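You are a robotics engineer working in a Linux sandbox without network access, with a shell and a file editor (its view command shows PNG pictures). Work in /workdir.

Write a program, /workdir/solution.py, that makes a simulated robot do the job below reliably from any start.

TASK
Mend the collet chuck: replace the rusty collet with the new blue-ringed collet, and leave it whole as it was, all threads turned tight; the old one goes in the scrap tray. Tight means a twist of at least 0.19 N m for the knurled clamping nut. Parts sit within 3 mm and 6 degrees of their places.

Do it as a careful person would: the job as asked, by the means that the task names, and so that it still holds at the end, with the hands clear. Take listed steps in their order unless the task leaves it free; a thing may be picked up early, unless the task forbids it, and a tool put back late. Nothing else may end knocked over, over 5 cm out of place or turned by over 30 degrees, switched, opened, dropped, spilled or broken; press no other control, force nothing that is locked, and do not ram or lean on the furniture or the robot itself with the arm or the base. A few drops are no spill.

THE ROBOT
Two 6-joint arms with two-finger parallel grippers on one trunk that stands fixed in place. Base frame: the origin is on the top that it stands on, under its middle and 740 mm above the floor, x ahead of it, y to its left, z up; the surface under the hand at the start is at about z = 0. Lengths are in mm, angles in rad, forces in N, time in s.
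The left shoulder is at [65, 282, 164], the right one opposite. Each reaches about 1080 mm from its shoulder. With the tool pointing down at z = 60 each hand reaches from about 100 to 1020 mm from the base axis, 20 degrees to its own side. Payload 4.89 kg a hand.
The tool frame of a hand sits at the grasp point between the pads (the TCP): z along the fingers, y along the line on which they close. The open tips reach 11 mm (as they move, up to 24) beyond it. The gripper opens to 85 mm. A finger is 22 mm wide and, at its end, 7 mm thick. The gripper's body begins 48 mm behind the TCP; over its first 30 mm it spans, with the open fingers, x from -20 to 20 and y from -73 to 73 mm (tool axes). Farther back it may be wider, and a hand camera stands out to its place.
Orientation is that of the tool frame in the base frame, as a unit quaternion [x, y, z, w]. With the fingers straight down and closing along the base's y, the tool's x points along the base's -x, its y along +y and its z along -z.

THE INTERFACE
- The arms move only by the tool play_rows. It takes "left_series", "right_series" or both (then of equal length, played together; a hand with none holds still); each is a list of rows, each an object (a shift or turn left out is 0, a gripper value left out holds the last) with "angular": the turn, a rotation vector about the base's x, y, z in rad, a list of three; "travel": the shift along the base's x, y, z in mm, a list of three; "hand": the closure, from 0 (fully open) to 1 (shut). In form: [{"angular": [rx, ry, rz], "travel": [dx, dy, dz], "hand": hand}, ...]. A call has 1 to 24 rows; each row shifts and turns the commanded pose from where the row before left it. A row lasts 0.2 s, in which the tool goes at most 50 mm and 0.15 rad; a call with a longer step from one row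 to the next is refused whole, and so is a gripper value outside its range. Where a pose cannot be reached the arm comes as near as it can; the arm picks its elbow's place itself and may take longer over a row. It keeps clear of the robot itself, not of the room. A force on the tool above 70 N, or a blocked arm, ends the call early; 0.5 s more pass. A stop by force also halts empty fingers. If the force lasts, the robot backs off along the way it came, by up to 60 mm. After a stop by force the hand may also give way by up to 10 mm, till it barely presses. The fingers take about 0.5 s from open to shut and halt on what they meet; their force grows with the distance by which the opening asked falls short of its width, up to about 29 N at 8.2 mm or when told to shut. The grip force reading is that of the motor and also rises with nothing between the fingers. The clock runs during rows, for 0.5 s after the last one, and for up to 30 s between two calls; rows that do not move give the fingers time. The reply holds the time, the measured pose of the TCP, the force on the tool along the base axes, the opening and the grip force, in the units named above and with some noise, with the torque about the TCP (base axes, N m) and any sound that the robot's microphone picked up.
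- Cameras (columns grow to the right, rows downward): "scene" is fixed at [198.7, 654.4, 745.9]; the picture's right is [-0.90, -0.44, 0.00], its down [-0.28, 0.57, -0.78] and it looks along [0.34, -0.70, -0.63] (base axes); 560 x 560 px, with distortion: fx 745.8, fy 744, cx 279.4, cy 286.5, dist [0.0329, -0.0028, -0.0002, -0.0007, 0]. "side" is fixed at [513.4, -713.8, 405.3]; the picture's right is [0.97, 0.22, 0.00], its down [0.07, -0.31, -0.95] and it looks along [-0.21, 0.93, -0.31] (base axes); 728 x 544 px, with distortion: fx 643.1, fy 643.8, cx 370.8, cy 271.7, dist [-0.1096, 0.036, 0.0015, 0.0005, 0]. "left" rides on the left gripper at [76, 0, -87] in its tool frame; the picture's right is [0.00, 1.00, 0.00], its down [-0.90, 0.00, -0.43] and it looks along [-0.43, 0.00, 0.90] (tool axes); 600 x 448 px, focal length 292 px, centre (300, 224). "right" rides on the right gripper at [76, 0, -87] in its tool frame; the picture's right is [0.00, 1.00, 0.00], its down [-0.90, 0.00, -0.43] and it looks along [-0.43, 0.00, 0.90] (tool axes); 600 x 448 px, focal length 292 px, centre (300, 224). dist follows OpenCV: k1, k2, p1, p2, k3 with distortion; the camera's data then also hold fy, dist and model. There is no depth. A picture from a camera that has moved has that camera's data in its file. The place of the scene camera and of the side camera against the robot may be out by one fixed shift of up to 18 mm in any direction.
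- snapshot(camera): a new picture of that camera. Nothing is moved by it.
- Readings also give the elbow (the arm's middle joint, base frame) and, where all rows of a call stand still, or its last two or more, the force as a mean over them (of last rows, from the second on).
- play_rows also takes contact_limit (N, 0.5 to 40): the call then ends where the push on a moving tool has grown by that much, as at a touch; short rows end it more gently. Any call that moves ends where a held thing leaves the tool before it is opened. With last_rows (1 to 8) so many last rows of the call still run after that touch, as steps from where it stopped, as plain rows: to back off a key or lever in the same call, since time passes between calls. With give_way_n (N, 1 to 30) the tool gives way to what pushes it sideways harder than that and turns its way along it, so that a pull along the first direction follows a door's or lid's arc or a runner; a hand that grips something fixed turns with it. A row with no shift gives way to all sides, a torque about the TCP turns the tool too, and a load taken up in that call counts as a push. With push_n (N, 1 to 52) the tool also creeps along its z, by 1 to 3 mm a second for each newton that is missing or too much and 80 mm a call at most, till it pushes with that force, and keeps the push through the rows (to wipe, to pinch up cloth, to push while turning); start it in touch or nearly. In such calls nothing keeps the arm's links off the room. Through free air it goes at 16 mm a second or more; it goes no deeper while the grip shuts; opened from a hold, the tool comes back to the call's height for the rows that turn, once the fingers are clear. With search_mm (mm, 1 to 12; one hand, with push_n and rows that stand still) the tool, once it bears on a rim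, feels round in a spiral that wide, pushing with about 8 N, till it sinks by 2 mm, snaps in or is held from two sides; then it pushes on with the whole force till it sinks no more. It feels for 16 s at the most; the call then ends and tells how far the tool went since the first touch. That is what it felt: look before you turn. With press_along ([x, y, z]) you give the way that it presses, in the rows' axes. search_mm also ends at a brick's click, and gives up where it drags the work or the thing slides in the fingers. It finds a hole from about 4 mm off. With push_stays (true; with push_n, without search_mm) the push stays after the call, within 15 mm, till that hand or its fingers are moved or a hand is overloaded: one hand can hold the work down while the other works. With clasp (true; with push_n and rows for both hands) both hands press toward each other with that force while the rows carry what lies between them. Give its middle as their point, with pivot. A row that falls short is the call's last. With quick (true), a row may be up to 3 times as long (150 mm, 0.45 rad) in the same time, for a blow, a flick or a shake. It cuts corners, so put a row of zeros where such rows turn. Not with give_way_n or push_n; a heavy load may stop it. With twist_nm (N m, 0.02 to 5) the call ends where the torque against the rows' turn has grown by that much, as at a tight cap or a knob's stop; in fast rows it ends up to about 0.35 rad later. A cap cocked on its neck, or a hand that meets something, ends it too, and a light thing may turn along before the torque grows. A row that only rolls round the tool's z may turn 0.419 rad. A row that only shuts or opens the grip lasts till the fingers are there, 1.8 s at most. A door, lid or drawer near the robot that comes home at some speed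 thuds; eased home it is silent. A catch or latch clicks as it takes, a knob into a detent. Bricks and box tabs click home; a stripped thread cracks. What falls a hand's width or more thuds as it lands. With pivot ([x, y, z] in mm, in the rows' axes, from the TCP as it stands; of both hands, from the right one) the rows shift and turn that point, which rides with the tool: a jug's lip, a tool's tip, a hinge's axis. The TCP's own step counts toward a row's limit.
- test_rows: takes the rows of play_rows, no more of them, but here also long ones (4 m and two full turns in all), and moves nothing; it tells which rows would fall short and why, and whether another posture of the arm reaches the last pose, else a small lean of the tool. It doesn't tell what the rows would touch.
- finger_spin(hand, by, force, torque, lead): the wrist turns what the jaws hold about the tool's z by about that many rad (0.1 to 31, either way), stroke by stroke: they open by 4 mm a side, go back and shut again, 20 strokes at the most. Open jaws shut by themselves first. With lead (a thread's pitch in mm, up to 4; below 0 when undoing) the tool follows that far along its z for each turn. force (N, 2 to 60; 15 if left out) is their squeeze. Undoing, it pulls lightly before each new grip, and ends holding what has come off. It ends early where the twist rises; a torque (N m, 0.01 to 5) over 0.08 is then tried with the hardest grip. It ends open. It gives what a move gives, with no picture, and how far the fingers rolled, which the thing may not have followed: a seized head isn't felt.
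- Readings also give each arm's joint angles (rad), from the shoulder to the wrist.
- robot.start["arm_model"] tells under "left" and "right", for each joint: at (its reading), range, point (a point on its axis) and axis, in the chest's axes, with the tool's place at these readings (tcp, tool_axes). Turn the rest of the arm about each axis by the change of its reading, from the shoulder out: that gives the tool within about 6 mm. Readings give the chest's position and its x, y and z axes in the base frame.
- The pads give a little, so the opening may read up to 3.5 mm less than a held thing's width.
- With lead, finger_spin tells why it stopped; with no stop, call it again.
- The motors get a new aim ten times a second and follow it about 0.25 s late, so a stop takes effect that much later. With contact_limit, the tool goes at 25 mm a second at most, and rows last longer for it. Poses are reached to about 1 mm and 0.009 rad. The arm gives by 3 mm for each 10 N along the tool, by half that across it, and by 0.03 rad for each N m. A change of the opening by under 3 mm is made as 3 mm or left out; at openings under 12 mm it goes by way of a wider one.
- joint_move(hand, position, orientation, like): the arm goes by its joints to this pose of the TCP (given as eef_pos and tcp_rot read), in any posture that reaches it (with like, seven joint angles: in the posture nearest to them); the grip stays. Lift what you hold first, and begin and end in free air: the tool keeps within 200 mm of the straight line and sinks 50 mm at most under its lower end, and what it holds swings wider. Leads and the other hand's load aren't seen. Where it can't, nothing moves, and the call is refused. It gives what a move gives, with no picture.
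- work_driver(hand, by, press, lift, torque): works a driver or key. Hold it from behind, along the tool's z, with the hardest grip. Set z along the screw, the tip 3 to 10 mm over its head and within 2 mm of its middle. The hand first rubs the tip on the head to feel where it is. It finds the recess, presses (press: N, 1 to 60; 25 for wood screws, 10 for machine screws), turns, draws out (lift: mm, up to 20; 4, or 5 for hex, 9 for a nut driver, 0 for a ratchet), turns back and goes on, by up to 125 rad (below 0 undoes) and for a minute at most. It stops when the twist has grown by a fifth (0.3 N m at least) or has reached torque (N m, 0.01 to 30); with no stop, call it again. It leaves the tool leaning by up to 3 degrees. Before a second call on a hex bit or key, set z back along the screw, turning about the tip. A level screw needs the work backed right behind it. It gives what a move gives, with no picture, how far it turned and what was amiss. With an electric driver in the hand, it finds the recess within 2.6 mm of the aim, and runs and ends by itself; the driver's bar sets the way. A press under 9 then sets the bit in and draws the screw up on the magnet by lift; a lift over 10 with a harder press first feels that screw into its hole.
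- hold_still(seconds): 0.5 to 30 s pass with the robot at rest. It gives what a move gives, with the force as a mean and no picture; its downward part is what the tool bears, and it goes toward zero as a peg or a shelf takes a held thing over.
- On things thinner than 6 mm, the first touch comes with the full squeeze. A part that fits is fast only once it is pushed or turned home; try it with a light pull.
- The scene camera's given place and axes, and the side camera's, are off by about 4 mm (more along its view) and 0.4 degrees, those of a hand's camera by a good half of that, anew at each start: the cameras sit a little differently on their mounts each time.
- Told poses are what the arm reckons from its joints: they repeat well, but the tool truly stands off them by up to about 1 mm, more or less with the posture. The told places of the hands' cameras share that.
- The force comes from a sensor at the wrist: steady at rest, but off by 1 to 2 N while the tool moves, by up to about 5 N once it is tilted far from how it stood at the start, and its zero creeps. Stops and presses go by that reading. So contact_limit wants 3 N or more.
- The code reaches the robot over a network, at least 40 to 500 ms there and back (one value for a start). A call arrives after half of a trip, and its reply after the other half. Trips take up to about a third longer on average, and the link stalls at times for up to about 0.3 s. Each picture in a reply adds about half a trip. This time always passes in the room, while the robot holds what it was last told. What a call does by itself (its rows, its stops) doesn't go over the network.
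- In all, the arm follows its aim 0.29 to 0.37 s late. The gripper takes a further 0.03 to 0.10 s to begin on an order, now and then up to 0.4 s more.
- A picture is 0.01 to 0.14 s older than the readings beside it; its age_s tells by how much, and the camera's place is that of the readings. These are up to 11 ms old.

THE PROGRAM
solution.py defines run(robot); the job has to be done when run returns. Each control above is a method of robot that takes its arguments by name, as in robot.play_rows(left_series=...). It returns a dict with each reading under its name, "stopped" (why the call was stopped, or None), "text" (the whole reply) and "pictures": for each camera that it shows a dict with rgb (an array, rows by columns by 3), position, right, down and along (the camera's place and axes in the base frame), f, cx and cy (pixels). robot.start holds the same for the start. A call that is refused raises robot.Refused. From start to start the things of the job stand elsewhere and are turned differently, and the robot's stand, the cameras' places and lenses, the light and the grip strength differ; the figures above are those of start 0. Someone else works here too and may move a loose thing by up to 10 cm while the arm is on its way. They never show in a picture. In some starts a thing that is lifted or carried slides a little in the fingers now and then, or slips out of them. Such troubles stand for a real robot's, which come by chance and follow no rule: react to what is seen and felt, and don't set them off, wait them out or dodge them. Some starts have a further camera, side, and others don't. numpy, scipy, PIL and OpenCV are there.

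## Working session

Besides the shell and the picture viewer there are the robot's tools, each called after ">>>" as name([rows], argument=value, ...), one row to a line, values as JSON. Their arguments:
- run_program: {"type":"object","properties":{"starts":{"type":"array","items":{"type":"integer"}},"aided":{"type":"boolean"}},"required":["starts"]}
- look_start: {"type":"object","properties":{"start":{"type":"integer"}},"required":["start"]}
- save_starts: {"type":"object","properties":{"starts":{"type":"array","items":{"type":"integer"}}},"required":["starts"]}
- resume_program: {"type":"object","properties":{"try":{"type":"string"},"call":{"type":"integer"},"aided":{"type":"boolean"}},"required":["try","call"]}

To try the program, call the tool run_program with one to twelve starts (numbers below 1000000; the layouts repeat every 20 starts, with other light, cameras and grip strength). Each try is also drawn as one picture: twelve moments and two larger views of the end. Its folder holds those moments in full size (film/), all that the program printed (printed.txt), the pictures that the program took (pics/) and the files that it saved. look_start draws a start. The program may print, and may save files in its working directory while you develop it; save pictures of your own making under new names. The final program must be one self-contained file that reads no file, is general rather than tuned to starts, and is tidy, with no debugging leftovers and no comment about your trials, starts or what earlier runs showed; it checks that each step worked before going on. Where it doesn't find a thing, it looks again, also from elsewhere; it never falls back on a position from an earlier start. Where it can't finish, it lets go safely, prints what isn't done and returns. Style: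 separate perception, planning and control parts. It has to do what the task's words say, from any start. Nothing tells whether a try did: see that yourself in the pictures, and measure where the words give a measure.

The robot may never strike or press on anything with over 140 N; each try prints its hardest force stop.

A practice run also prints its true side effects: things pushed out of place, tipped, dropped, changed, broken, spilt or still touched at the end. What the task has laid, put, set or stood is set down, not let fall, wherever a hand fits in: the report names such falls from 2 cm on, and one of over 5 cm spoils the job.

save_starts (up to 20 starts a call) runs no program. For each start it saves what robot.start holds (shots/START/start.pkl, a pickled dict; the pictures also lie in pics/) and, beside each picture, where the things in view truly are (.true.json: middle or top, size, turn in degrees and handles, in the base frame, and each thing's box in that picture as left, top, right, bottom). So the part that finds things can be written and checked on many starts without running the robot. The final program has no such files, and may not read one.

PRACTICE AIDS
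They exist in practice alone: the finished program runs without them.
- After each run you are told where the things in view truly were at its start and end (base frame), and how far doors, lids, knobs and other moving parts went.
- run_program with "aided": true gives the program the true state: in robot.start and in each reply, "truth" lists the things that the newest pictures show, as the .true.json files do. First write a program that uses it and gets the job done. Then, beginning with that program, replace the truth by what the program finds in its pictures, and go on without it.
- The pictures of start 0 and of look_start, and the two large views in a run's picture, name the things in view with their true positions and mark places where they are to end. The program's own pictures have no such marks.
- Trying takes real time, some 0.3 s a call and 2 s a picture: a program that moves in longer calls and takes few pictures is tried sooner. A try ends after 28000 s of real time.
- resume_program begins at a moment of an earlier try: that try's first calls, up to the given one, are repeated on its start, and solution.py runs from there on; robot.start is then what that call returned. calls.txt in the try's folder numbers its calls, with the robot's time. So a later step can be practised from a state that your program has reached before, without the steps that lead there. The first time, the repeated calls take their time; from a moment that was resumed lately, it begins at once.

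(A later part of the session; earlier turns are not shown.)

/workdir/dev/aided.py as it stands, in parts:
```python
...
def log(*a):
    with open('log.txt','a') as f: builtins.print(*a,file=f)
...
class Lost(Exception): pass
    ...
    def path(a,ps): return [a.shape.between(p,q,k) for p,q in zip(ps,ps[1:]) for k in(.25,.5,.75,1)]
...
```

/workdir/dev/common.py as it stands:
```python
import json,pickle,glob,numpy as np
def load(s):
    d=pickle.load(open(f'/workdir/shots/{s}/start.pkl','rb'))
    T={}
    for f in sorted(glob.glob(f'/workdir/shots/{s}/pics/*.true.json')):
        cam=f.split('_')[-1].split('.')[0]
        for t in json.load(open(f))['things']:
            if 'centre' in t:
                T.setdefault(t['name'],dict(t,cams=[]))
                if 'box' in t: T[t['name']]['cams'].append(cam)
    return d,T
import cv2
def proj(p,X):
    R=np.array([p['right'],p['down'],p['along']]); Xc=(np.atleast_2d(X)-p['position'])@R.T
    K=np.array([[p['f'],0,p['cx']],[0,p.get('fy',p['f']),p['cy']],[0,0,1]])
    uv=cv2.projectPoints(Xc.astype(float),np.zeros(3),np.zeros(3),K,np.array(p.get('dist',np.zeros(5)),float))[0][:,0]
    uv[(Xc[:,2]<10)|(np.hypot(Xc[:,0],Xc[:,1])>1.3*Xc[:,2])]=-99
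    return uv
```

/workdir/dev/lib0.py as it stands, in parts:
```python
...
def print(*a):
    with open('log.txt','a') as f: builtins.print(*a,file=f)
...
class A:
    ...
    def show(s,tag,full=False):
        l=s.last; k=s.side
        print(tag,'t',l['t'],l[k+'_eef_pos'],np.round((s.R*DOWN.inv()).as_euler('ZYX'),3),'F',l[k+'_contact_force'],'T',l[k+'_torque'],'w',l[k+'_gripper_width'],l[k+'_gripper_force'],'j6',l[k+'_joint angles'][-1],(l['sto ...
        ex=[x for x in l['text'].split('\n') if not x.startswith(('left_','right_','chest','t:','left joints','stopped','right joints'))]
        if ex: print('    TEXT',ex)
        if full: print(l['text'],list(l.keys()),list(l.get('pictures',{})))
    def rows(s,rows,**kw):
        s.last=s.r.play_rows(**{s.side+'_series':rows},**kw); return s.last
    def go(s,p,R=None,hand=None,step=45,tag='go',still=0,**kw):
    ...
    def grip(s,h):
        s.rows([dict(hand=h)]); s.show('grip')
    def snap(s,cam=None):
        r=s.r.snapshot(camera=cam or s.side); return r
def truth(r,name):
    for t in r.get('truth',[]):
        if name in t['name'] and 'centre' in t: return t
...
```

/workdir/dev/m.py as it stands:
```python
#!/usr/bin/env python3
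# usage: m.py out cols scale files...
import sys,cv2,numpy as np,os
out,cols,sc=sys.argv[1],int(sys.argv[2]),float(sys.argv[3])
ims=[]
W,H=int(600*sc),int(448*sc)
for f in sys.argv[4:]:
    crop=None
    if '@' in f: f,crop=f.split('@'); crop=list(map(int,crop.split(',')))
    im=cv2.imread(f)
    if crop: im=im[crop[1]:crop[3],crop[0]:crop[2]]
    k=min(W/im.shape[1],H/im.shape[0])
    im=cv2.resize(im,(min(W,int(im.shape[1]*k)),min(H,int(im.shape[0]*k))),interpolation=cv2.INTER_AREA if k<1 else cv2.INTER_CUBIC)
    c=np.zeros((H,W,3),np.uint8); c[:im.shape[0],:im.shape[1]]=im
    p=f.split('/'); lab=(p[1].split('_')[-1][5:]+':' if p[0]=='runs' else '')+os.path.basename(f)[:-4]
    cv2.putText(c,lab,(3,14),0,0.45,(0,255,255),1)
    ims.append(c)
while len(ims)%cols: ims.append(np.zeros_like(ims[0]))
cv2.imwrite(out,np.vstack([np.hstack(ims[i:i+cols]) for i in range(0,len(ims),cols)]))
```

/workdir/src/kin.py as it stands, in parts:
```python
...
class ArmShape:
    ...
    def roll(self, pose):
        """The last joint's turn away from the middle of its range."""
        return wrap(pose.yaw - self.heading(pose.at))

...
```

>>> run_program(starts=[2,3,5,7,8,10,13,16], aided=true)

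```text
start 2: the program ran to its end; ended at 486 s after 129 calls; force stops 0; side effects: none; picture: runs/011_start2/film.png
truly, at the start (base frame, mm): new blue-ringed collet middle [167.0, 64.0, 22.0], turned 103.0 degrees; brass thrust ring middle [320.0, 0.0, 94.0], turned -90.0 degrees; knurled clamping nut middle [320.0, 0.0, 85.0], turned -90.0 degrees; rusty collet middle [320.0, 0.0, 69.0], turned -90.0 degrees; scrap tray top [233.0, -177.0, 4.0], turned -133.0 degrees; leaflet middle [648.0, 111.0, 133.0], turned -100.0 degrees; new green-ringed collet middle [340.0, 186.0, 27.0], turned -90.0 degrees; new yellow-ringed collet middle [340.0, 314.0, 27.0], turned -90.0 degrees
truly, at the end (base frame, mm): new blue-ringed collet middle [320.0, 0.0, 69.0], turned 109.0 degrees; brass thrust ring middle [320.0, 1.0, 94.0], turned -81.0 degrees; knurled clamping nut middle [320.0, 0.0, 85.0], turned -126.0 degrees; rusty collet middle [233.0, -177.0, 26.0], turned -85.0 degrees; scrap tray top [233.0, -177.0, 4.0], turned -133.0 degrees; new green-ringed collet middle [340.0, 186.0, 27.0], turned -90.0 degrees; scrap tray middle [233.0, -177.0, 15.0], turned -133.0 degrees; new yellow-ringed collet middle [340.0, 314.0, 27.0], turned -90.0 degrees; leaflet middle [648.0, 111.0, 133.0], turned -100.0 degrees

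start 3: the program ran to its end; ended at 450 s after 122 calls; force stops 0; side effects: none; picture: runs/011_start3/film.png
truly, at the start (base frame, mm): new blue-ringed collet middle [264.0, 285.0, 22.0], turned 158.0 degrees; brass thrust ring middle [320.0, 50.0, 94.0], turned -90.0 degrees; knurled clamping nut middle [320.0, 50.0, 85.0], turned -90.0 degrees; scrap tray top [243.0, -128.0, 4.0], turned -103.0 degrees; leaflet middle [565.0, 144.0, 133.0], turned -108.0 degrees; new yellow-ringed collet middle [340.0, 364.0, 27.0], turned -90.0 degrees; new green-ringed collet middle [340.0, 236.0, 27.0], turned -90.0 degrees; scrap tray middle [243.0, -128.0, 15.0], turned -103.0 degrees; masking tape middle [660.0, 570.0, 13.0], turned -72.0 degrees
truly, at the end (base frame, mm): new blue-ringed collet middle [320.0, 50.0, 69.0], turned 164.0 degrees; brass thrust ring middle [320.0, 50.0, 94.0], turned -89.0 degrees; knurled clamping nut middle [320.0, 50.0, 85.0], turned -90.0 degrees; rusty collet middle [243.0, -128.0, 26.0], turned -79.0 degrees; scrap tray top [243.0, -128.0, 4.0], turned -103.0 degrees; new green-ringed collet middle [340.0, 236.0, 27.0], turned -90.0 degrees; scrap tray middle [243.0, -128.0, 15.0], turned -103.0 degrees; leaflet middle [565.0, 144.0, 133.0], turned -108.0 degrees; new yellow-ringed collet middle [340.0, 364.0, 27.0], turned -90.0 degrees

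start 5: the program ran to its end; ended at 444 s after 123 calls; force stops 0; side effects: none; picture: runs/011_start5/film.png
truly, at the start (base frame, mm): new blue-ringed collet middle [299.0, 114.0, 22.0], turned -141.0 degrees; brass thrust ring middle [170.0, 0.0, 94.0], turned -90.0 degrees; knurled clamping nut middle [170.0, 0.0, 85.0], turned -90.0 degrees; rusty collet middle [170.0, 0.0, 69.0], turned -90.0 degrees; scrap tray top [63.0, -184.0, 4.0], turned -117.0 degrees; leaflet middle [474.0, -11.0, 133.0], turned -79.0 degrees
truly, at the end (base frame, mm): new blue-ringed collet middle [170.0, 0.0, 69.0], turned -148.0 degrees; brass thrust ring middle [169.0, 0.0, 94.0], turned -88.0 degrees; knurled clamping nut middle [170.0, 0.0, 85.0], turned 104.0 degrees; rusty collet middle [63.0, -184.0, 26.0], turned -98.0 degrees; scrap tray top [63.0, -184.0, 4.0], turned -117.0 degrees; new green-ringed collet middle [190.0, 186.0, 27.0], turned -90.0 degrees; scrap tray middle [63.0, -184.0, 15.0], turned -117.0 degrees; leaflet middle [474.0, -11.0, 133.0], turned -79.0 degrees; new yellow-ringed collet middle [190.0, 314.0, 27.0], turned -90.0 degrees

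start 7: the program ran to its end; ended at 473 s after 120 calls; force stops 0; side effects: none; picture: runs/011_start7/film.png
truly, at the start (base frame, mm): new blue-ringed collet middle [402.0, 97.0, 22.0], turned -132.0 degrees; brass thrust ring middle [270.0, -50.0, 94.0], turned -90.0 degrees; knurled clamping nut middle [270.0, -50.0, 85.0], turned -90.0 degrees; scrap tray top [342.0, -255.0, 4.0], turned -112.0 degrees; leaflet middle [593.0, -171.0, 133.0], turned -88.0 degrees; new green-ringed collet middle [290.0, 136.0, 27.0], turned -90.0 degrees; scrap tray middle [342.0, -255.0, 15.0], turned -112.0 degrees; new yellow-ringed collet middle [290.0, 264.0, 27.0], turned -90.0 degrees
truly, at the end (base frame, mm): new blue-ringed collet middle [270.0, -50.0, 69.0], turned -131.0 degrees; brass thrust ring middle [270.0, -50.0, 94.0], turned -92.0 degrees; knurled clamping nut middle [270.0, -50.0, 85.0], turned -94.0 degrees; rusty collet middle [343.0, -255.0, 26.0], turned -84.0 degrees; scrap tray top [342.0, -255.0, 4.0], turned -112.0 degrees; new green-ringed collet middle [290.0, 136.0, 27.0], turned -90.0 degrees; scrap tray middle [342.0, -255.0, 15.0], turned -112.0 degrees; new yellow-ringed collet middle [290.0, 264.0, 27.0], turned -90.0 degrees; leaflet middle [593.0, -171.0, 133.0], turned -88.0 degrees

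start 8: the program ran to its end; ended at 457 s after 120 calls; force stops 0; side effects: none; picture: runs/011_start8/film.png
truly, at the start (base frame, mm): new blue-ringed collet middle [209.0, 154.0, 22.0], turned -36.0 degrees; brass thrust ring middle [320.0, -100.0, 94.0], turned -90.0 degrees; knurled clamping nut middle [320.0, -100.0, 85.0], turned -90.0 degrees; rusty collet middle [320.0, -100.0, 69.0], turned -90.0 degrees; scrap tray top [307.0, -278.0, 4.0], turned -86.0 degrees; leaflet middle [585.0, -199.0, 133.0], turned -96.0 degrees; new green-ringed collet middle [340.0, 86.0, 27.0], turned -90.0 degrees; new yellow-ringed collet middle [340.0, 214.0, 27.0], turned -90.0 degrees
truly, at the end (base frame, mm): new blue-ringed collet middle [320.0, -100.0, 69.0], turned -30.0 degrees; brass thrust ring middle [321.0, -100.0, 94.0], turned -97.0 degrees; knurled clamping nut middle [320.0, -100.0, 85.0], turned -79.0 degrees; rusty collet middle [307.0, -277.0, 26.0], turned -88.0 degrees; scrap tray top [307.0, -278.0, 4.0], turned -86.0 degrees; new green-ringed collet middle [340.0, 86.0, 27.0], turned -90.0 degrees; scrap tray middle [307.0, -278.0, 15.0], turned -86.0 degrees; leaflet middle [585.0, -199.0, 133.0], turned -96.0 degrees; new yellow-ringed collet middle [340.0, 214.0, 27.0], turned -90.0 degrees

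start 10: the program ran to its end; ended at 226 s after 47 calls; force stops 0; side effects: none; picture: runs/011_start10/film.png
truly, at the start (base frame, mm): new blue-ringed collet middle [188.0, 355.0, 22.0], turned 125.0 degrees; brass thrust ring middle [270.0, 100.0, 94.0], turned -90.0 degrees; knurled clamping nut middle [270.0, 100.0, 85.0], turned -90.0 degrees; rusty collet middle [270.0, 100.0, 69.0], turned -90.0 degrees; scrap tray top [382.0, -210.0, 4.0], turned -122.0 degrees; masking tape middle [610.0, 620.0, 13.0], turned -72.0 degrees; leaflet middle [545.0, 160.0, 133.0], turned -100.0 degrees; new yellow-ringed collet middle [290.0, 414.0, 27.0], turned -90.0 degrees; scrap tray middle [382.0, -210.0, 15.0], turned -122.0 degrees; new green-ringed collet middle [290.0, 286.0, 27.0], turned -90.0 degrees
truly, at the end (base frame, mm): new blue-ringed collet middle [188.0, 355.0, 22.0], turned 125.0 degrees; brass thrust ring middle [270.0, 100.0, 94.0], turned -90.0 degrees; knurled clamping nut middle [211.0, -40.0, 19.0], turned -90.0 degrees; rusty collet middle [270.0, 100.0, 69.0], turned -90.0 degrees; scrap tray top [382.0, -210.0, 4.0], turned -122.0 degrees; new green-ringed collet middle [290.0, 286.0, 27.0], turned -90.0 degrees; leaflet middle [545.0, 160.0, 133.0], turned -100.0 degrees; scrap tray middle [382.0, -210.0, 15.0], turned -122.0 degrees; new yellow-ringed collet middle [290.0, 414.0, 27.0], turned -90.0 degrees

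start 13: the program ran to its end; ended at 243 s after 49 calls; force stops 0; side effects: none; picture: runs/011_start13/film.png
truly, at the start (base frame, mm): new blue-ringed collet middle [136.0, 20.0, 22.0], turned -32.0 degrees; brass thrust ring middle [270.0, 0.0, 94.0], turned -90.0 degrees; knurled clamping nut middle [270.0, 0.0, 85.0], turned -90.0 degrees; rusty collet middle [270.0, 0.0, 69.0], turned -90.0 degrees; scrap tray top [408.0, -270.0, 4.0], turned -118.0 degrees; leaflet middle [447.0, 110.0, 133.0], turned -88.0 degrees; scrap tray middle [408.0, -270.0, 15.0], turned -118.0 degrees; new green-ringed collet middle [290.0, 186.0, 27.0], turned -90.0 degrees
truly, at the end (base frame, mm): new blue-ringed collet middle [136.0, 20.0, 22.0], turned -32.0 degrees; brass thrust ring middle [270.0, 1.0, 94.0], turned -90.0 degrees; knurled clamping nut middle [211.0, -140.0, 19.0], turned -26.0 degrees; rusty collet middle [270.0, -1.0, 69.0], turned -90.0 degrees; scrap tray top [408.0, -270.0, 4.0], turned -118.0 degrees; leaflet middle [447.0, 110.0, 133.0], turned -88.0 degrees; new green-ringed collet middle [290.0, 186.0, 27.0], turned -90.0 degrees; new yellow-ringed collet middle [290.0, 314.0, 27.0], turned -90.0 degrees; scrap tray middle [408.0, -270.0, 15.0], turned -118.0 degrees

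start 16: the program ran to its end; ended at 228 s after 49 calls; force stops 0; side effects: none; picture: runs/011_start16/film.png
truly, at the start (base frame, mm): new blue-ringed collet middle [238.0, 90.0, 22.0], turned 87.0 degrees; brass thrust ring middle [320.0, -100.0, 94.0], turned -90.0 degrees; knurled clamping nut middle [320.0, -100.0, 85.0], turned -90.0 degrees; rusty collet middle [320.0, -100.0, 69.0], turned -90.0 degrees; scrap tray top [448.0, -353.0, 4.0], turned -93.0 degrees; leaflet middle [547.0, -13.0, 133.0], turned -95.0 degrees; scrap tray middle [448.0, -353.0, 15.0], turned -93.0 degrees; new green-ringed collet middle [340.0, 86.0, 27.0], turned -90.0 degrees
truly, at the end (base frame, mm): new blue-ringed collet middle [238.0, 90.0, 22.0], turned 87.0 degrees; brass thrust ring middle [320.0, -99.0, 94.0], turned -90.0 degrees; knurled clamping nut middle [180.0, -160.0, 19.0], turned -90.0 degrees; rusty collet middle [320.0, -100.0, 69.0], turned -90.0 degrees; scrap tray top [448.0, -353.0, 4.0], turned -93.0 degrees; new green-ringed collet middle [340.0, 86.0, 27.0], turned -90.0 degrees; leaflet middle [547.0, -13.0, 133.0], turned -95.0 degrees; scrap tray middle [448.0, -353.0, 15.0], turned -93.0 degrees; new yellow-ringed collet middle [340.0, 214.0, 27.0], turned -90.0 degrees
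```

```bash
cd /workdir; for d in runs/011*; do echo $d; grep -i "lost\|stop\|sound\|short\|pull" $d/log.txt | grep -v "lower.*changed by as\|rose to the" | cut -c1-260; done
```

```text
runs/011_start10
l pull 188.1 [269.4, 99.1, 110.1] 1.85 F [-0.4, 0.0, -3.4] w 58.0 
l mv 223.2 [270.0, 100.0, 140.2] -0.0 F [0.0, 0.8, -0.5] w 0.0 ['stopped in row 3 (left hand): the held thing left the tool; the commanded pose is now the measured one']
LOST
  LOOK lost {'new': ([188.0, 355.0, 22.0], 0), 'ring': ([270.0, 100.0, 94.0], 0), 'nut': ([211.0, -40.0, 19.0], 0), 'old': ([270.0, 100.0, 69.0], 0), 'tray': ([382.0, -210.0, 15.0], 0)}
  LOOK lost {'new': ([188.0, 355.0, 22.0], 0), 'ring': ([270.0, 100.0, 94.0], 0), 'nut': ([211.0, -40.0, 19.0], 0), 'old': ([270.0, 100.0, 69.0], 0), 'tray': ([382.0, -210.0, 15.0], 0)}
runs/011_start13
r pull 208.9 [270.0, 0.5, 110.5] 1.76 F [0.1, -0.2, -2.3] w 57.9 
r mv 240.5 [270.0, 0.3, 140.3] 0.01 F [0.5, -0.4, 0.5] w 0.0 ['stopped in row 3 (right hand): the held thing left the tool; the commanded pose is now the measured one']
LOST
  LOOK lost {'new': ([136.0, 20.0, 22.0], 0), 'ring': ([270.0, 1.0, 94.0], 0), 'nut': ([211.0, -140.0, 19.0], 0), 'old': ([270.0, -1.0, 69.0], 0), 'tray': ([408.0, -270.0, 15.0], 0)}
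  LOOK lost {'new': ([136.0, 20.0, 22.0], 0), 'ring': ([270.0, 1.0, 94.0], 0), 'nut': ([211.0, -140.0, 19.0], 0), 'old': ([270.0, -1.0, 69.0], 0), 'tray': ([408.0, -270.0, 15.0], 0)}
runs/011_start16
l pull 189.8 [319.1, -99.0, 109.8] 1.75 F [0.1, 0.1, -4.3] w 58.0 
l mv 225.1 [320.0, -99.9, 139.7] -0.0 F [-0.2, 0.2, -1.0] w 0.0 ['stopped in row 3 (left hand): the held thing left the tool; the commanded pose is now the measured one']
LOST
  LOOK lost {'new': ([238.0, 90.0, 22.0], 0), 'ring': ([320.0, -99.0, 94.0], 0), 'nut': ([180.0, -160.0, 19.0], 0), 'old': ([320.0, -100.0, 69.0], 0), 'tray': ([448.0, -353.0, 15.0], 0)}
  LOOK lost {'new': ([238.0, 90.0, 22.0], 0), 'ring': ([320.0, -99.0, 94.0], 0), 'nut': ([180.0, -160.0, 19.0], 0), 'old': ([320.0, -100.0, 69.0], 0), 'tray': ([448.0, -353.0, 15.0], 0)}
runs/011_start2
r spin 195.2 [319.5, -0.4, 107.5] -2.95 F [0.3, 0.2, -3.1] w 57.2 ['fingers rolled: -2.112', 'strokes: 2', 'stopped: it has come off its thread and is still held']
runs/011_start3
l pull 182.9 [319.9, 50.1, 109.4] 1.85 F [0.3, -0.5, -3.5] w 58.0 
runs/011_start5
l pull 183.3 [170.0, -0.1, 110.0] -1.28 F [0.1, 0.2, -3.1] w 58.0 
runs/011_start7
r pull 191.1 [269.3, -50.4, 111.1] 1.86 F [-0.2, 0.1, -3.3] w 58.0 
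runs/011_start8
r pull 188.0 [319.8, -99.8, 111.2] 1.86 F [-0.5, -0.2, -3.3] w 58.1 
```

```bash
cd /workdir; for s in 10 13 16 3; do grep -A3 -m1 "LOOK chuck_ring" runs/011_start$s/log.txt | tail -3| cut -c1-110; done; python3 - <<'E'
import pickle,glob,numpy as np
from scipy.spatial.transform import Rotation as R
for f in sorted(glob.glob('runs/0*/meta.pkl')):
    o=[]
    for m in pickle.load(open(f,'rb')):
        if m['tag'].startswith('held'):
            n=m['tag'].split('_')[1]; t=m['truth'].get(n)
            if t: o.append(f"{m['tag'][4:]}{np.round(R.from_quat(m['quat']).inv().apply(t['centre']-m['at'])[[0,2]]).astype(int).tolist()}{t['tilt']}")
    print(f[5:-9],' '.join(o))
E
```

```text
l mv 216.3 [270.2, 100.0, 111.7] 0.0 F [0.0, 0.4, 0.3] w 60.5 
l grip 218.3 [270.0, 100.0, 112.1] 0.0 F [0.0, 1.1, -0.2] w 40.9 
park 25 64.56991789068653
r mv 234.5 [270.0, 0.1, 112.7] 0.01 F [-0.5, 0.4, 1.0] w 60.5 
r grip 235.7 [270.1, 0.3, 112.9] 0.01 F [-0.8, 0.1, 0.8] w 40.8 
park 25 67.55488013297207
l mv 221.1 [320.3, -99.8, 112.7] -0.0 F [0.6, -0.1, -0.1] w 60.3 
l grip 223.2 [320.3, -99.8, 112.9] -0.0 F [0.2, 0.5, -0.3] w 40.9 
l mv 225.1 [320.0, -99.9, 139.7] -0.0 F [-0.2, 0.2, -1.0] w 0.0 ['stopped in row 3 (left hand): the held thing
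l mv 208.4 [320.3, 50.0, 112.7] 0.01 F [-0.1, -0.7, 0.5] w 60.4 
l grip 210.5 [320.3, 49.9, 112.8] 0.01 F [0.5, -0.1, 0.5] w 40.8 
l mv 212.1 [320.1, 49.9, 139.7] 0.01 F [0.1, -0.9, -1.7] w 40.8 
008_start1 _nut[0, 14]0 _ring[0, 19]0 _old[0, 34]0 0_new[0, 33]0 _new[0, 33]0 0_ring[0, 20]0 _ring[0, 20]1 0_nut[-1, 11]0 _nut[-2, 11]1
008_start4 _nut[100, -32]0 _ring[100, -48]0 _old[-45, 15]0 0_new[90, 178]0 _new[122, 133]0 0_ring[0, 18]0 _ring[0, 19]0 0_nut[1, 11]0 _nut[0, 10]0
008_start6 _nut[0, 14]1 _ring[1, 19]1 _old[0, 34]0 0_new[0, 34]0 _new[0, 33]0 0_ring[0, 20]0 _ring[0, 20]0 0_nut[1, 11]0 _nut[0, 11]0
011_start10 _nut[-1, 13]1
011_start13 _nut[0, 13]1
011_start16 _nut[0, 12]1
011_start2 _nut[0, 12]0 _ring[0, 20]1 _old[0, 33]0 0_new[0, 34]0 _new[0, 34]0 0_ring[0, 20]0 _ring[-1, 20]0 0_nut[0, 11]0 _nut[0, 11]0
011_start3 _nut[-1, 12]1 _ring[0, 19]0 _old[0, 33]0 0_new[0, 33]1 _new[0, 33]1 0_ring[0, 19]0 _ring[1, 19]0 0_nut[0, 10]0 _nut[0, 10]0
011_start5 _nut[1, 13]0 _ring[1, 19]0 _old[1, 35]0 0_new[1, 33]0 _new[1, 33]1 0_ring[0, 20]0 _ring[1, 19]0 0_nut[0, 12]0 _nut[0, 11]0
011_start7 _nut[0, 14]1 _ring[0, 19]0 _old[0, 33]1 0_new[0, 33]0 _new[-1, 33]1 0_ring[0, 20]0 _ring[1, 21]0 0_nut[0, 11]0 _nut[0, 10]0
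011_start8 _nut[0, 13]1 _ring[0, 19]1 _old[0, 34]0 0_new[0, 33]0 _new[0, 33]0 0_ring[0, 19]0 _ring[0, 19]1 0_nut[0, 11]0 _nut[0, 11]0
```

```bash
cd /workdir; tail -7 runs/011_start16/calls.txt; cat dev/lib0.py > solution.py; cat >> solution.py <<'E'
def run(robot):
    L=A(robot,'left'); L.show('s')
    for k in range(3):
        L.rows([dict(travel=[0,0,13.5])]*2+[{}]); L.show('lift'); print(truth(L.snap(),'brass'))
        if not L.last['stopped']: L.go([320,-100,108],contact_limit=3,step=3)
        L.grip(0.3); L.go([320,-100,112.7],step=5,still=1); L.grip(1)
    L.grip(0.3)
E
```

```text
43 218.7 s snapshot
44 221.1 s play_rows
45 223.2 s play_rows
46 225.1 s play_rows
47 225.6 s snapshot
48 227.7 s play_rows
49 228.0 s snapshot
```

>>> resume_program(try="011_start16", call=45, aided=true)

```text
start 16: the program ran to its end; ended at 253 s after 18 calls; force stops 0; side effects: none; picture: runs/012_start16/film.png
truly, at the start (base frame, mm): new blue-ringed collet middle [238.0, 90.0, 22.0], turned 87.0 degrees; brass thrust ring middle [320.0, -100.0, 94.0], turned -90.0 degrees; knurled clamping nut middle [320.0, -100.0, 85.0], turned -90.0 degrees; rusty collet middle [320.0, -100.0, 69.0], turned -90.0 degrees; scrap tray top [448.0, -353.0, 4.0], turned -93.0 degrees; leaflet middle [547.0, -13.0, 133.0], turned -95.0 degrees; scrap tray middle [448.0, -353.0, 15.0], turned -93.0 degrees; new green-ringed collet middle [340.0, 86.0, 27.0], turned -90.0 degrees
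truly, at the end (base frame, mm): new blue-ringed collet middle [238.0, 90.0, 22.0], turned 87.0 degrees; brass thrust ring middle [320.0, -100.0, 94.0], turned -90.0 degrees; knurled clamping nut middle [180.0, -160.0, 19.0], turned -90.0 degrees; rusty collet middle [320.0, -100.0, 69.0], turned -90.0 degrees; scrap tray top [448.0, -353.0, 4.0], turned -93.0 degrees; new green-ringed collet middle [340.0, 86.0, 27.0], turned -90.0 degrees; leaflet middle [547.0, -13.0, 133.0], turned -95.0 degrees; scrap tray middle [448.0, -353.0, 15.0], turned -93.0 degrees; new yellow-ringed collet middle [340.0, 214.0, 27.0], turned -90.0 degrees
```

```bash
cd /workdir; grep -v "^go\|^grip" runs/012_start16/log.txt | cut -c1-200
```

```text
s t 223.2 [320.1, -100.2, 112.7] [-0.    -0.002  0.006] F [0.2, 0.5, -0.3] T [-0.06, 0.03, -0.03] w 40.9 30.0 j6 0.878 
lift t 224.9 [320.2, -100.1, 139.8] [-0.    -0.002  0.006] F [0.2, -0.7, -0.8] T [0.09, 0.02, -0.03] w 0.0 21.7 j6 0.878 stopped in row 3 (left hand): the held thing left the tool; the commanded pose 
{'name': 'brass thrust ring', 'centre': [320.0, -101.0, 94.0], 'size': [41.0, 41.0, 9.0], 'yaw': -90.0, 'tilt': 0, 'foot_top_z': [90.0, 99.0]}
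lift t 233.2 [320.2, -100.2, 139.9] [-0.    -0.002  0.008] F [-0.1, 0.3, -1.9] T [-0.03, -0.02, -0.03] w 40.9 30.0 j6 0.878 
{'name': 'brass thrust ring', 'centre': [320.0, -100.0, 121.0], 'size': [41.0, 41.0, 9.0], 'yaw': -90.0, 'tilt': 2, 'foot_top_z': [116.0, 126.0]}
lift t 243.1 [319.8, -99.5, 139.8] [-0.    -0.002  0.008] F [0.3, -0.1, -2.1] T [0.02, 0.03, -0.01] w 40.9 29.6 j6 0.876 
{'name': 'brass thrust ring', 'centre': [320.0, -100.0, 121.0], 'size': [41.0, 41.0, 9.0], 'yaw': -90.0, 'tilt': 1, 'foot_top_z': [117.0, 126.0]}
```

```bash
cd /workdir; cat >> dev/common.py <<'E'
import os
def loadpic(f):
    p=json.load(open(f[:-4]+'.json')); p={k:(np.array(v) if isinstance(v,list) else v) for k,v in p.items()}
    p['rgb']=cv2.imread(f)[:,:,::-1].copy(); return p
def dataset(pat='runs/0*'):
    out=[]
    for f in sorted(glob.glob('/workdir/'+pat+'/meta.pkl')):
        d=os.path.dirname(f); M=pickle.load(open(f,'rb'))
        P=[x for x in sorted(glob.glob(d+'/pics/*.png')) if not os.path.basename(x).startswith('000')]
        assert len(P)==len(M),(d,len(P),len(M))
        for m,x in zip(M,P): out.append(dict(m,file=x,run=os.path.basename(d)))
    return out
E
python3 - <<'E'
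import sys,os; sys.path.insert(0,'dev')
from common import *
D=dataset()
def g(run,tag,k=0): return [m['file'][9:] for m in D if m['run'].endswith('start%d'%run) and m['tag']==tag][k]
L=[g(4,'survey'),g(4,'survey',1),g(10,'survey'),g(5,'survey',1),g(6,'survey',1),g(13,'survey2'),g(3,'over_new'),g(8,'held_new'),g(2,'chuck_new'),g(7,'held_ring',1),g(5,'held_nut',1),g(5,'over_tray'),g(1,'over_nut'),g(6,'tray_done'),g(16,'chuck'),g(13,'chuck',1)]
os.system('python3 dev/m.py dev/a.jpg 4 0.8 '+' '.join(L))
E
```

```text
(no output)
```

View /workdir/dev/a.jpg

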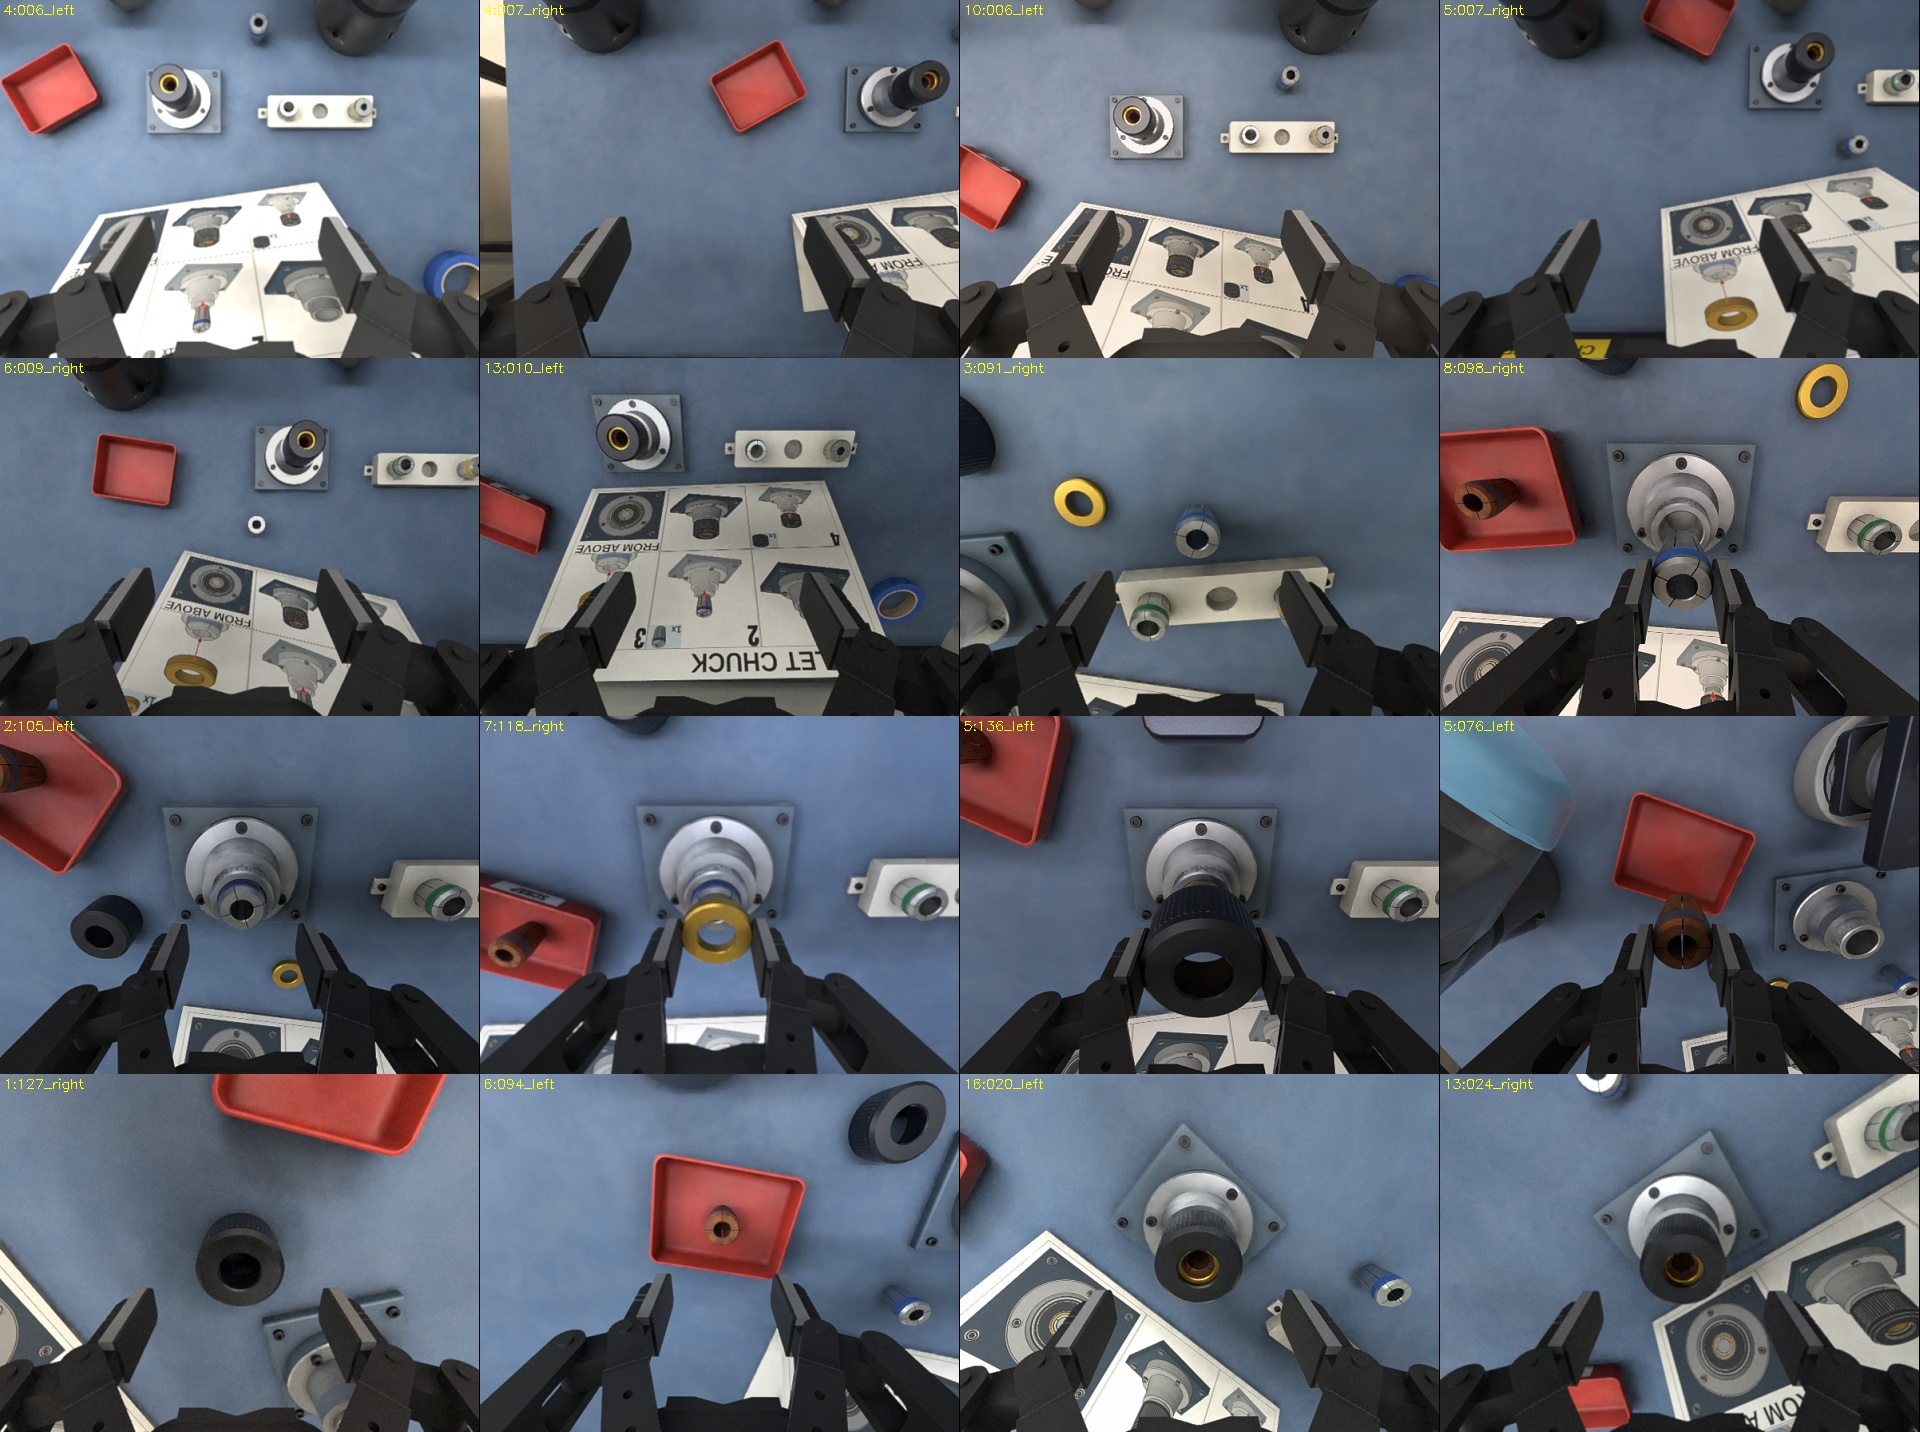

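```bash
cd /workdir; cat > dev/prof.py <<'E'
import sys; sys.path.insert(0,'dev')
from common import *
from scipy import ndimage as nd
from scipy.optimize import minimize
from scipy.signal import find_peaks
D=dataset()
th=np.linspace(0,2*np.pi,120,endpoint=False); U=np.c_[np.cos(th),np.sin(th),0*th]
def pr(p,X):
    q=(X-p['position'])@np.array([p['right'],p['down'],p['along']]).T
    return q[...,:2]/q[...,2:]*p['f']+[p['cx']-.5,p['cy']-.5]
def resp(p,c,r,sel=slice(None)):
    a=pr(p,c+r*U); t=np.roll(a,-1,0)-np.roll(a,1,0); n=np.c_[t[:,1],-t[:,0]]; n/=np.linalg.norm(n,axis=1)[:,None]
    a=a.astype(np.float32)[None]
    g=cv2.remap(p['gx'],a,None,cv2.INTER_CUBIC)[0]*n[:,:1]+cv2.remap(p['gy'],a,None,cv2.INTER_CUBIC)[0]*n[:,1:]
    return np.sqrt(np.linalg.norm(g,axis=1))[sel].mean()
for tags,name,top,rs in((('chuck',),'nut',104.2,(14,)),(('chuck_ring',),'ring',99,(10.5,)),(('chuck_old',),'old',91,(8,)),(('chuck_new',),'new',91,(8,)),(('over_new',),'new',44,(8,))):
    acc=0;side=0;n=0;fl=0
    R=np.arange(5,32,.1); Z=np.arange(-46,0.1,.25); RS={'nut':np.arange(24,31,.25),'ring':np.arange(17,23,.25)}.get(name,np.arange(10,19,.25))
    for m in [m for m in D if m['tag'] in tags and 'start4' not in m['run']][:12]:
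        p=loadpic(m['file']); I=cv2.GaussianBlur(np.log(p['rgb'].astype(np.float32)+15),(0,0),0.6); p['gy'],p['gx']=np.gradient(I,axis=(0,1))
        c0=np.array(m['known'][name]['centre'][:2]+[top])
        c=max((c0+[x,y,0] for x in np.arange(-5,5,.5) for y in np.arange(-5,5,.5)),key=lambda c:sum(resp(p,c,r) for r in rs))
        o=minimize(lambda v:-resp(p,c+[v[0],v[1],0],rs[0]+v[2]),[0,0,0],method='Nelder-Mead',options=dict(initial_simplex=np.r_[np.zeros((1,3)),.3*np.eye(3)])).x
        c=c+[o[0],o[1],0]; print(np.round((c-c0)[:2],1),round(rs[0]+o[2],2),end='; ')
        acc=acc+np.array([resp(p,c,r) for r in R]); n+=1
        v=p['position']-c; sel=U@(v/np.linalg.norm(v[:2]))>0.3
        side=side+np.array([[resp(p,c+[0,0,z],r,sel if z<-6 else slice(None)) for r in RS] for z in Z])
        if name=='nut': fl=fl+np.array([[resp(p,np.r_[c[:2],z],r,U@(v/np.linalg.norm(v[:2]))>-0.4) for r in np.arange(45,55,.25)] for z in np.arange(12,28,.25)])
    print('\n',name,'top radii',[(round(R[i],1),round(acc[i]/n,2)) for i in find_peaks(acc,prominence=.02*n)[0]])
    pk=np.argwhere((side==nd.maximum_filter(side,(9,9)))); pk=sorted(pk,key=lambda i:-side[tuple(i)])[:7]
    print('  side',[(float(RS[j]),float(Z[i]),round(float(side[i,j]/n),2)) for i,j in pk])
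    if name=='nut': i,j=np.unravel_index(fl.argmax(),fl.shape); print('flange',45+j*.25,12+i*.25)
E
python3 dev/prof.py 2>&1 | sed 's/np.float[0-9]*//g'; python3 - <<'E'
import sys,os; sys.path.insert(0,'dev')
from common import *
D=dataset()
def g(run,tag,k=0): return [m['file'][9:] for m in D if m['run'].endswith('start%d'%run) and m['tag']==tag][k]
os.system('python3 dev/m.py dev/a.jpg 3 0.8 '+g(8,'held_new')+'@220,190,380,330 runs/005_start0/pics/090_right.png@255,170,350,240 '+g(3,'chuck',2)+'@210,170,390,305')
E
```

```text
[1.  0.3] 13.35; [-2.7  0.9] 13.3; [-1.5 -0.8] 12.78; [-1.5 -0.8] 13.2; [-4.8  0. ] 13.42; [4.9 3.1] 13.67; [-4.3  2.4] 13.43; [5.6 2.6] 13.74; [-1.2 -2.9] 13.99; [1.5 1. ] 13.92; [-2.3 -0.9] 13.97; [-1.6 -1.3] 13.38; 
 nut top radii [((8.2), (0.5)), ((13.4), (0.61)), ((25.8), (0.4))]
  side [(28.75, -36.5, 0.54), (28.75, -3.75, 0.48), (30.5, -43.75, 0.46), (25.75, 0.0, 0.4), (29.25, -16.75, 0.36), (29.0, -11.0, 0.36), (29.25, -22.5, 0.36)]
flange 50.5 27.75
[-1.6 -0.3] 10.69; [-1.7 -0.5] 10.76; [-5.7  2.5] 10.39; [-5.2  2.2] 10.42; [-3.2 -0.8] 10.71; [1.  2.1] 10.61; [-1.5 -0.1] 10.94; [0.6 0.9] 10.82; [0.6 0.4] 10.86; [-0.3 -2.1] 10.86; [-0.6 -2.2] 10.95; [3.8 1.9] 10.94; 
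 ring top radii [((10.7), (0.89)), ((20.5), (0.46)), ((25.2), (0.24))]
  side [(17.5, -21.0, 0.59), (20.25, -1.25, 0.5), (20.0, -10.0, 0.5), (18.5, -6.25, 0.46), (22.75, -37.75, 0.41), (22.0, -19.25, 0.39), (21.5, -27.25, 0.37)]
[-1.4 -0.1] 7.75; [-5.2  2.8] 7.64; [1.5 0.6] 8.09; [ 0.3 -1.9] 7.99; [3.8 1.6] 8.01; [-0.9 -1.7] 7.48; [-1.2  0.8] 8.08; 
 old top radii [((7.9), (0.83)), ((14.7), (0.39)), ((17.9), (0.32)), ((26.7), (0.24))]
  side [(18.0, -12.5, 0.76), (10.0, -34.0, 0.58), (11.25, -31.0, 0.58), (16.75, -3.25, 0.51), (14.75, 0.0, 0.39), (13.5, -45.75, 0.33), (18.75, -29.75, 0.33)]
[-2.  -0.4] 7.69; [-3.7 -1.9] 7.68; [0.6 0.3] 7.74; [-2. -1.] 7.74; [1.4 0.4] 7.42; [-0.9 -2.2] 7.21; [-2.   1.4] 8.07; 
 new top radii [((7.7), (1.0)), ((14.5), (0.37)), ((18.0), (0.32)), ((25.9), (0.24))]
  side [(17.75, -11.75, 0.71), (16.0, -6.25, 0.49), (15.25, -8.25, 0.48), (11.0, -19.5, 0.47), (12.75, -15.0, 0.46), (16.75, -3.0, 0.4), (10.0, -4.5, 0.37)]
[-1.7 -0.7] 7.71; [-3.3 -2. ] 7.68; [0.4 0.7] 7.7; [-2.6 -1.3] 7.8; [1.7 0.4] 7.57; [-1.1 -1.7] 7.24; [-0.9  1.1] 8.08; 
 new top radii [((7.8), (0.96)), ((14.6), (0.4))]
  side [(15.5, -6.25, 0.45), (16.5, -2.25, 0.43), (11.25, -17.75, 0.41), (14.5, 0.0, 0.4), (10.0, -5.0, 0.38), (17.0, -9.25, 0.38), (10.5, -27.25, 0.36)]
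```

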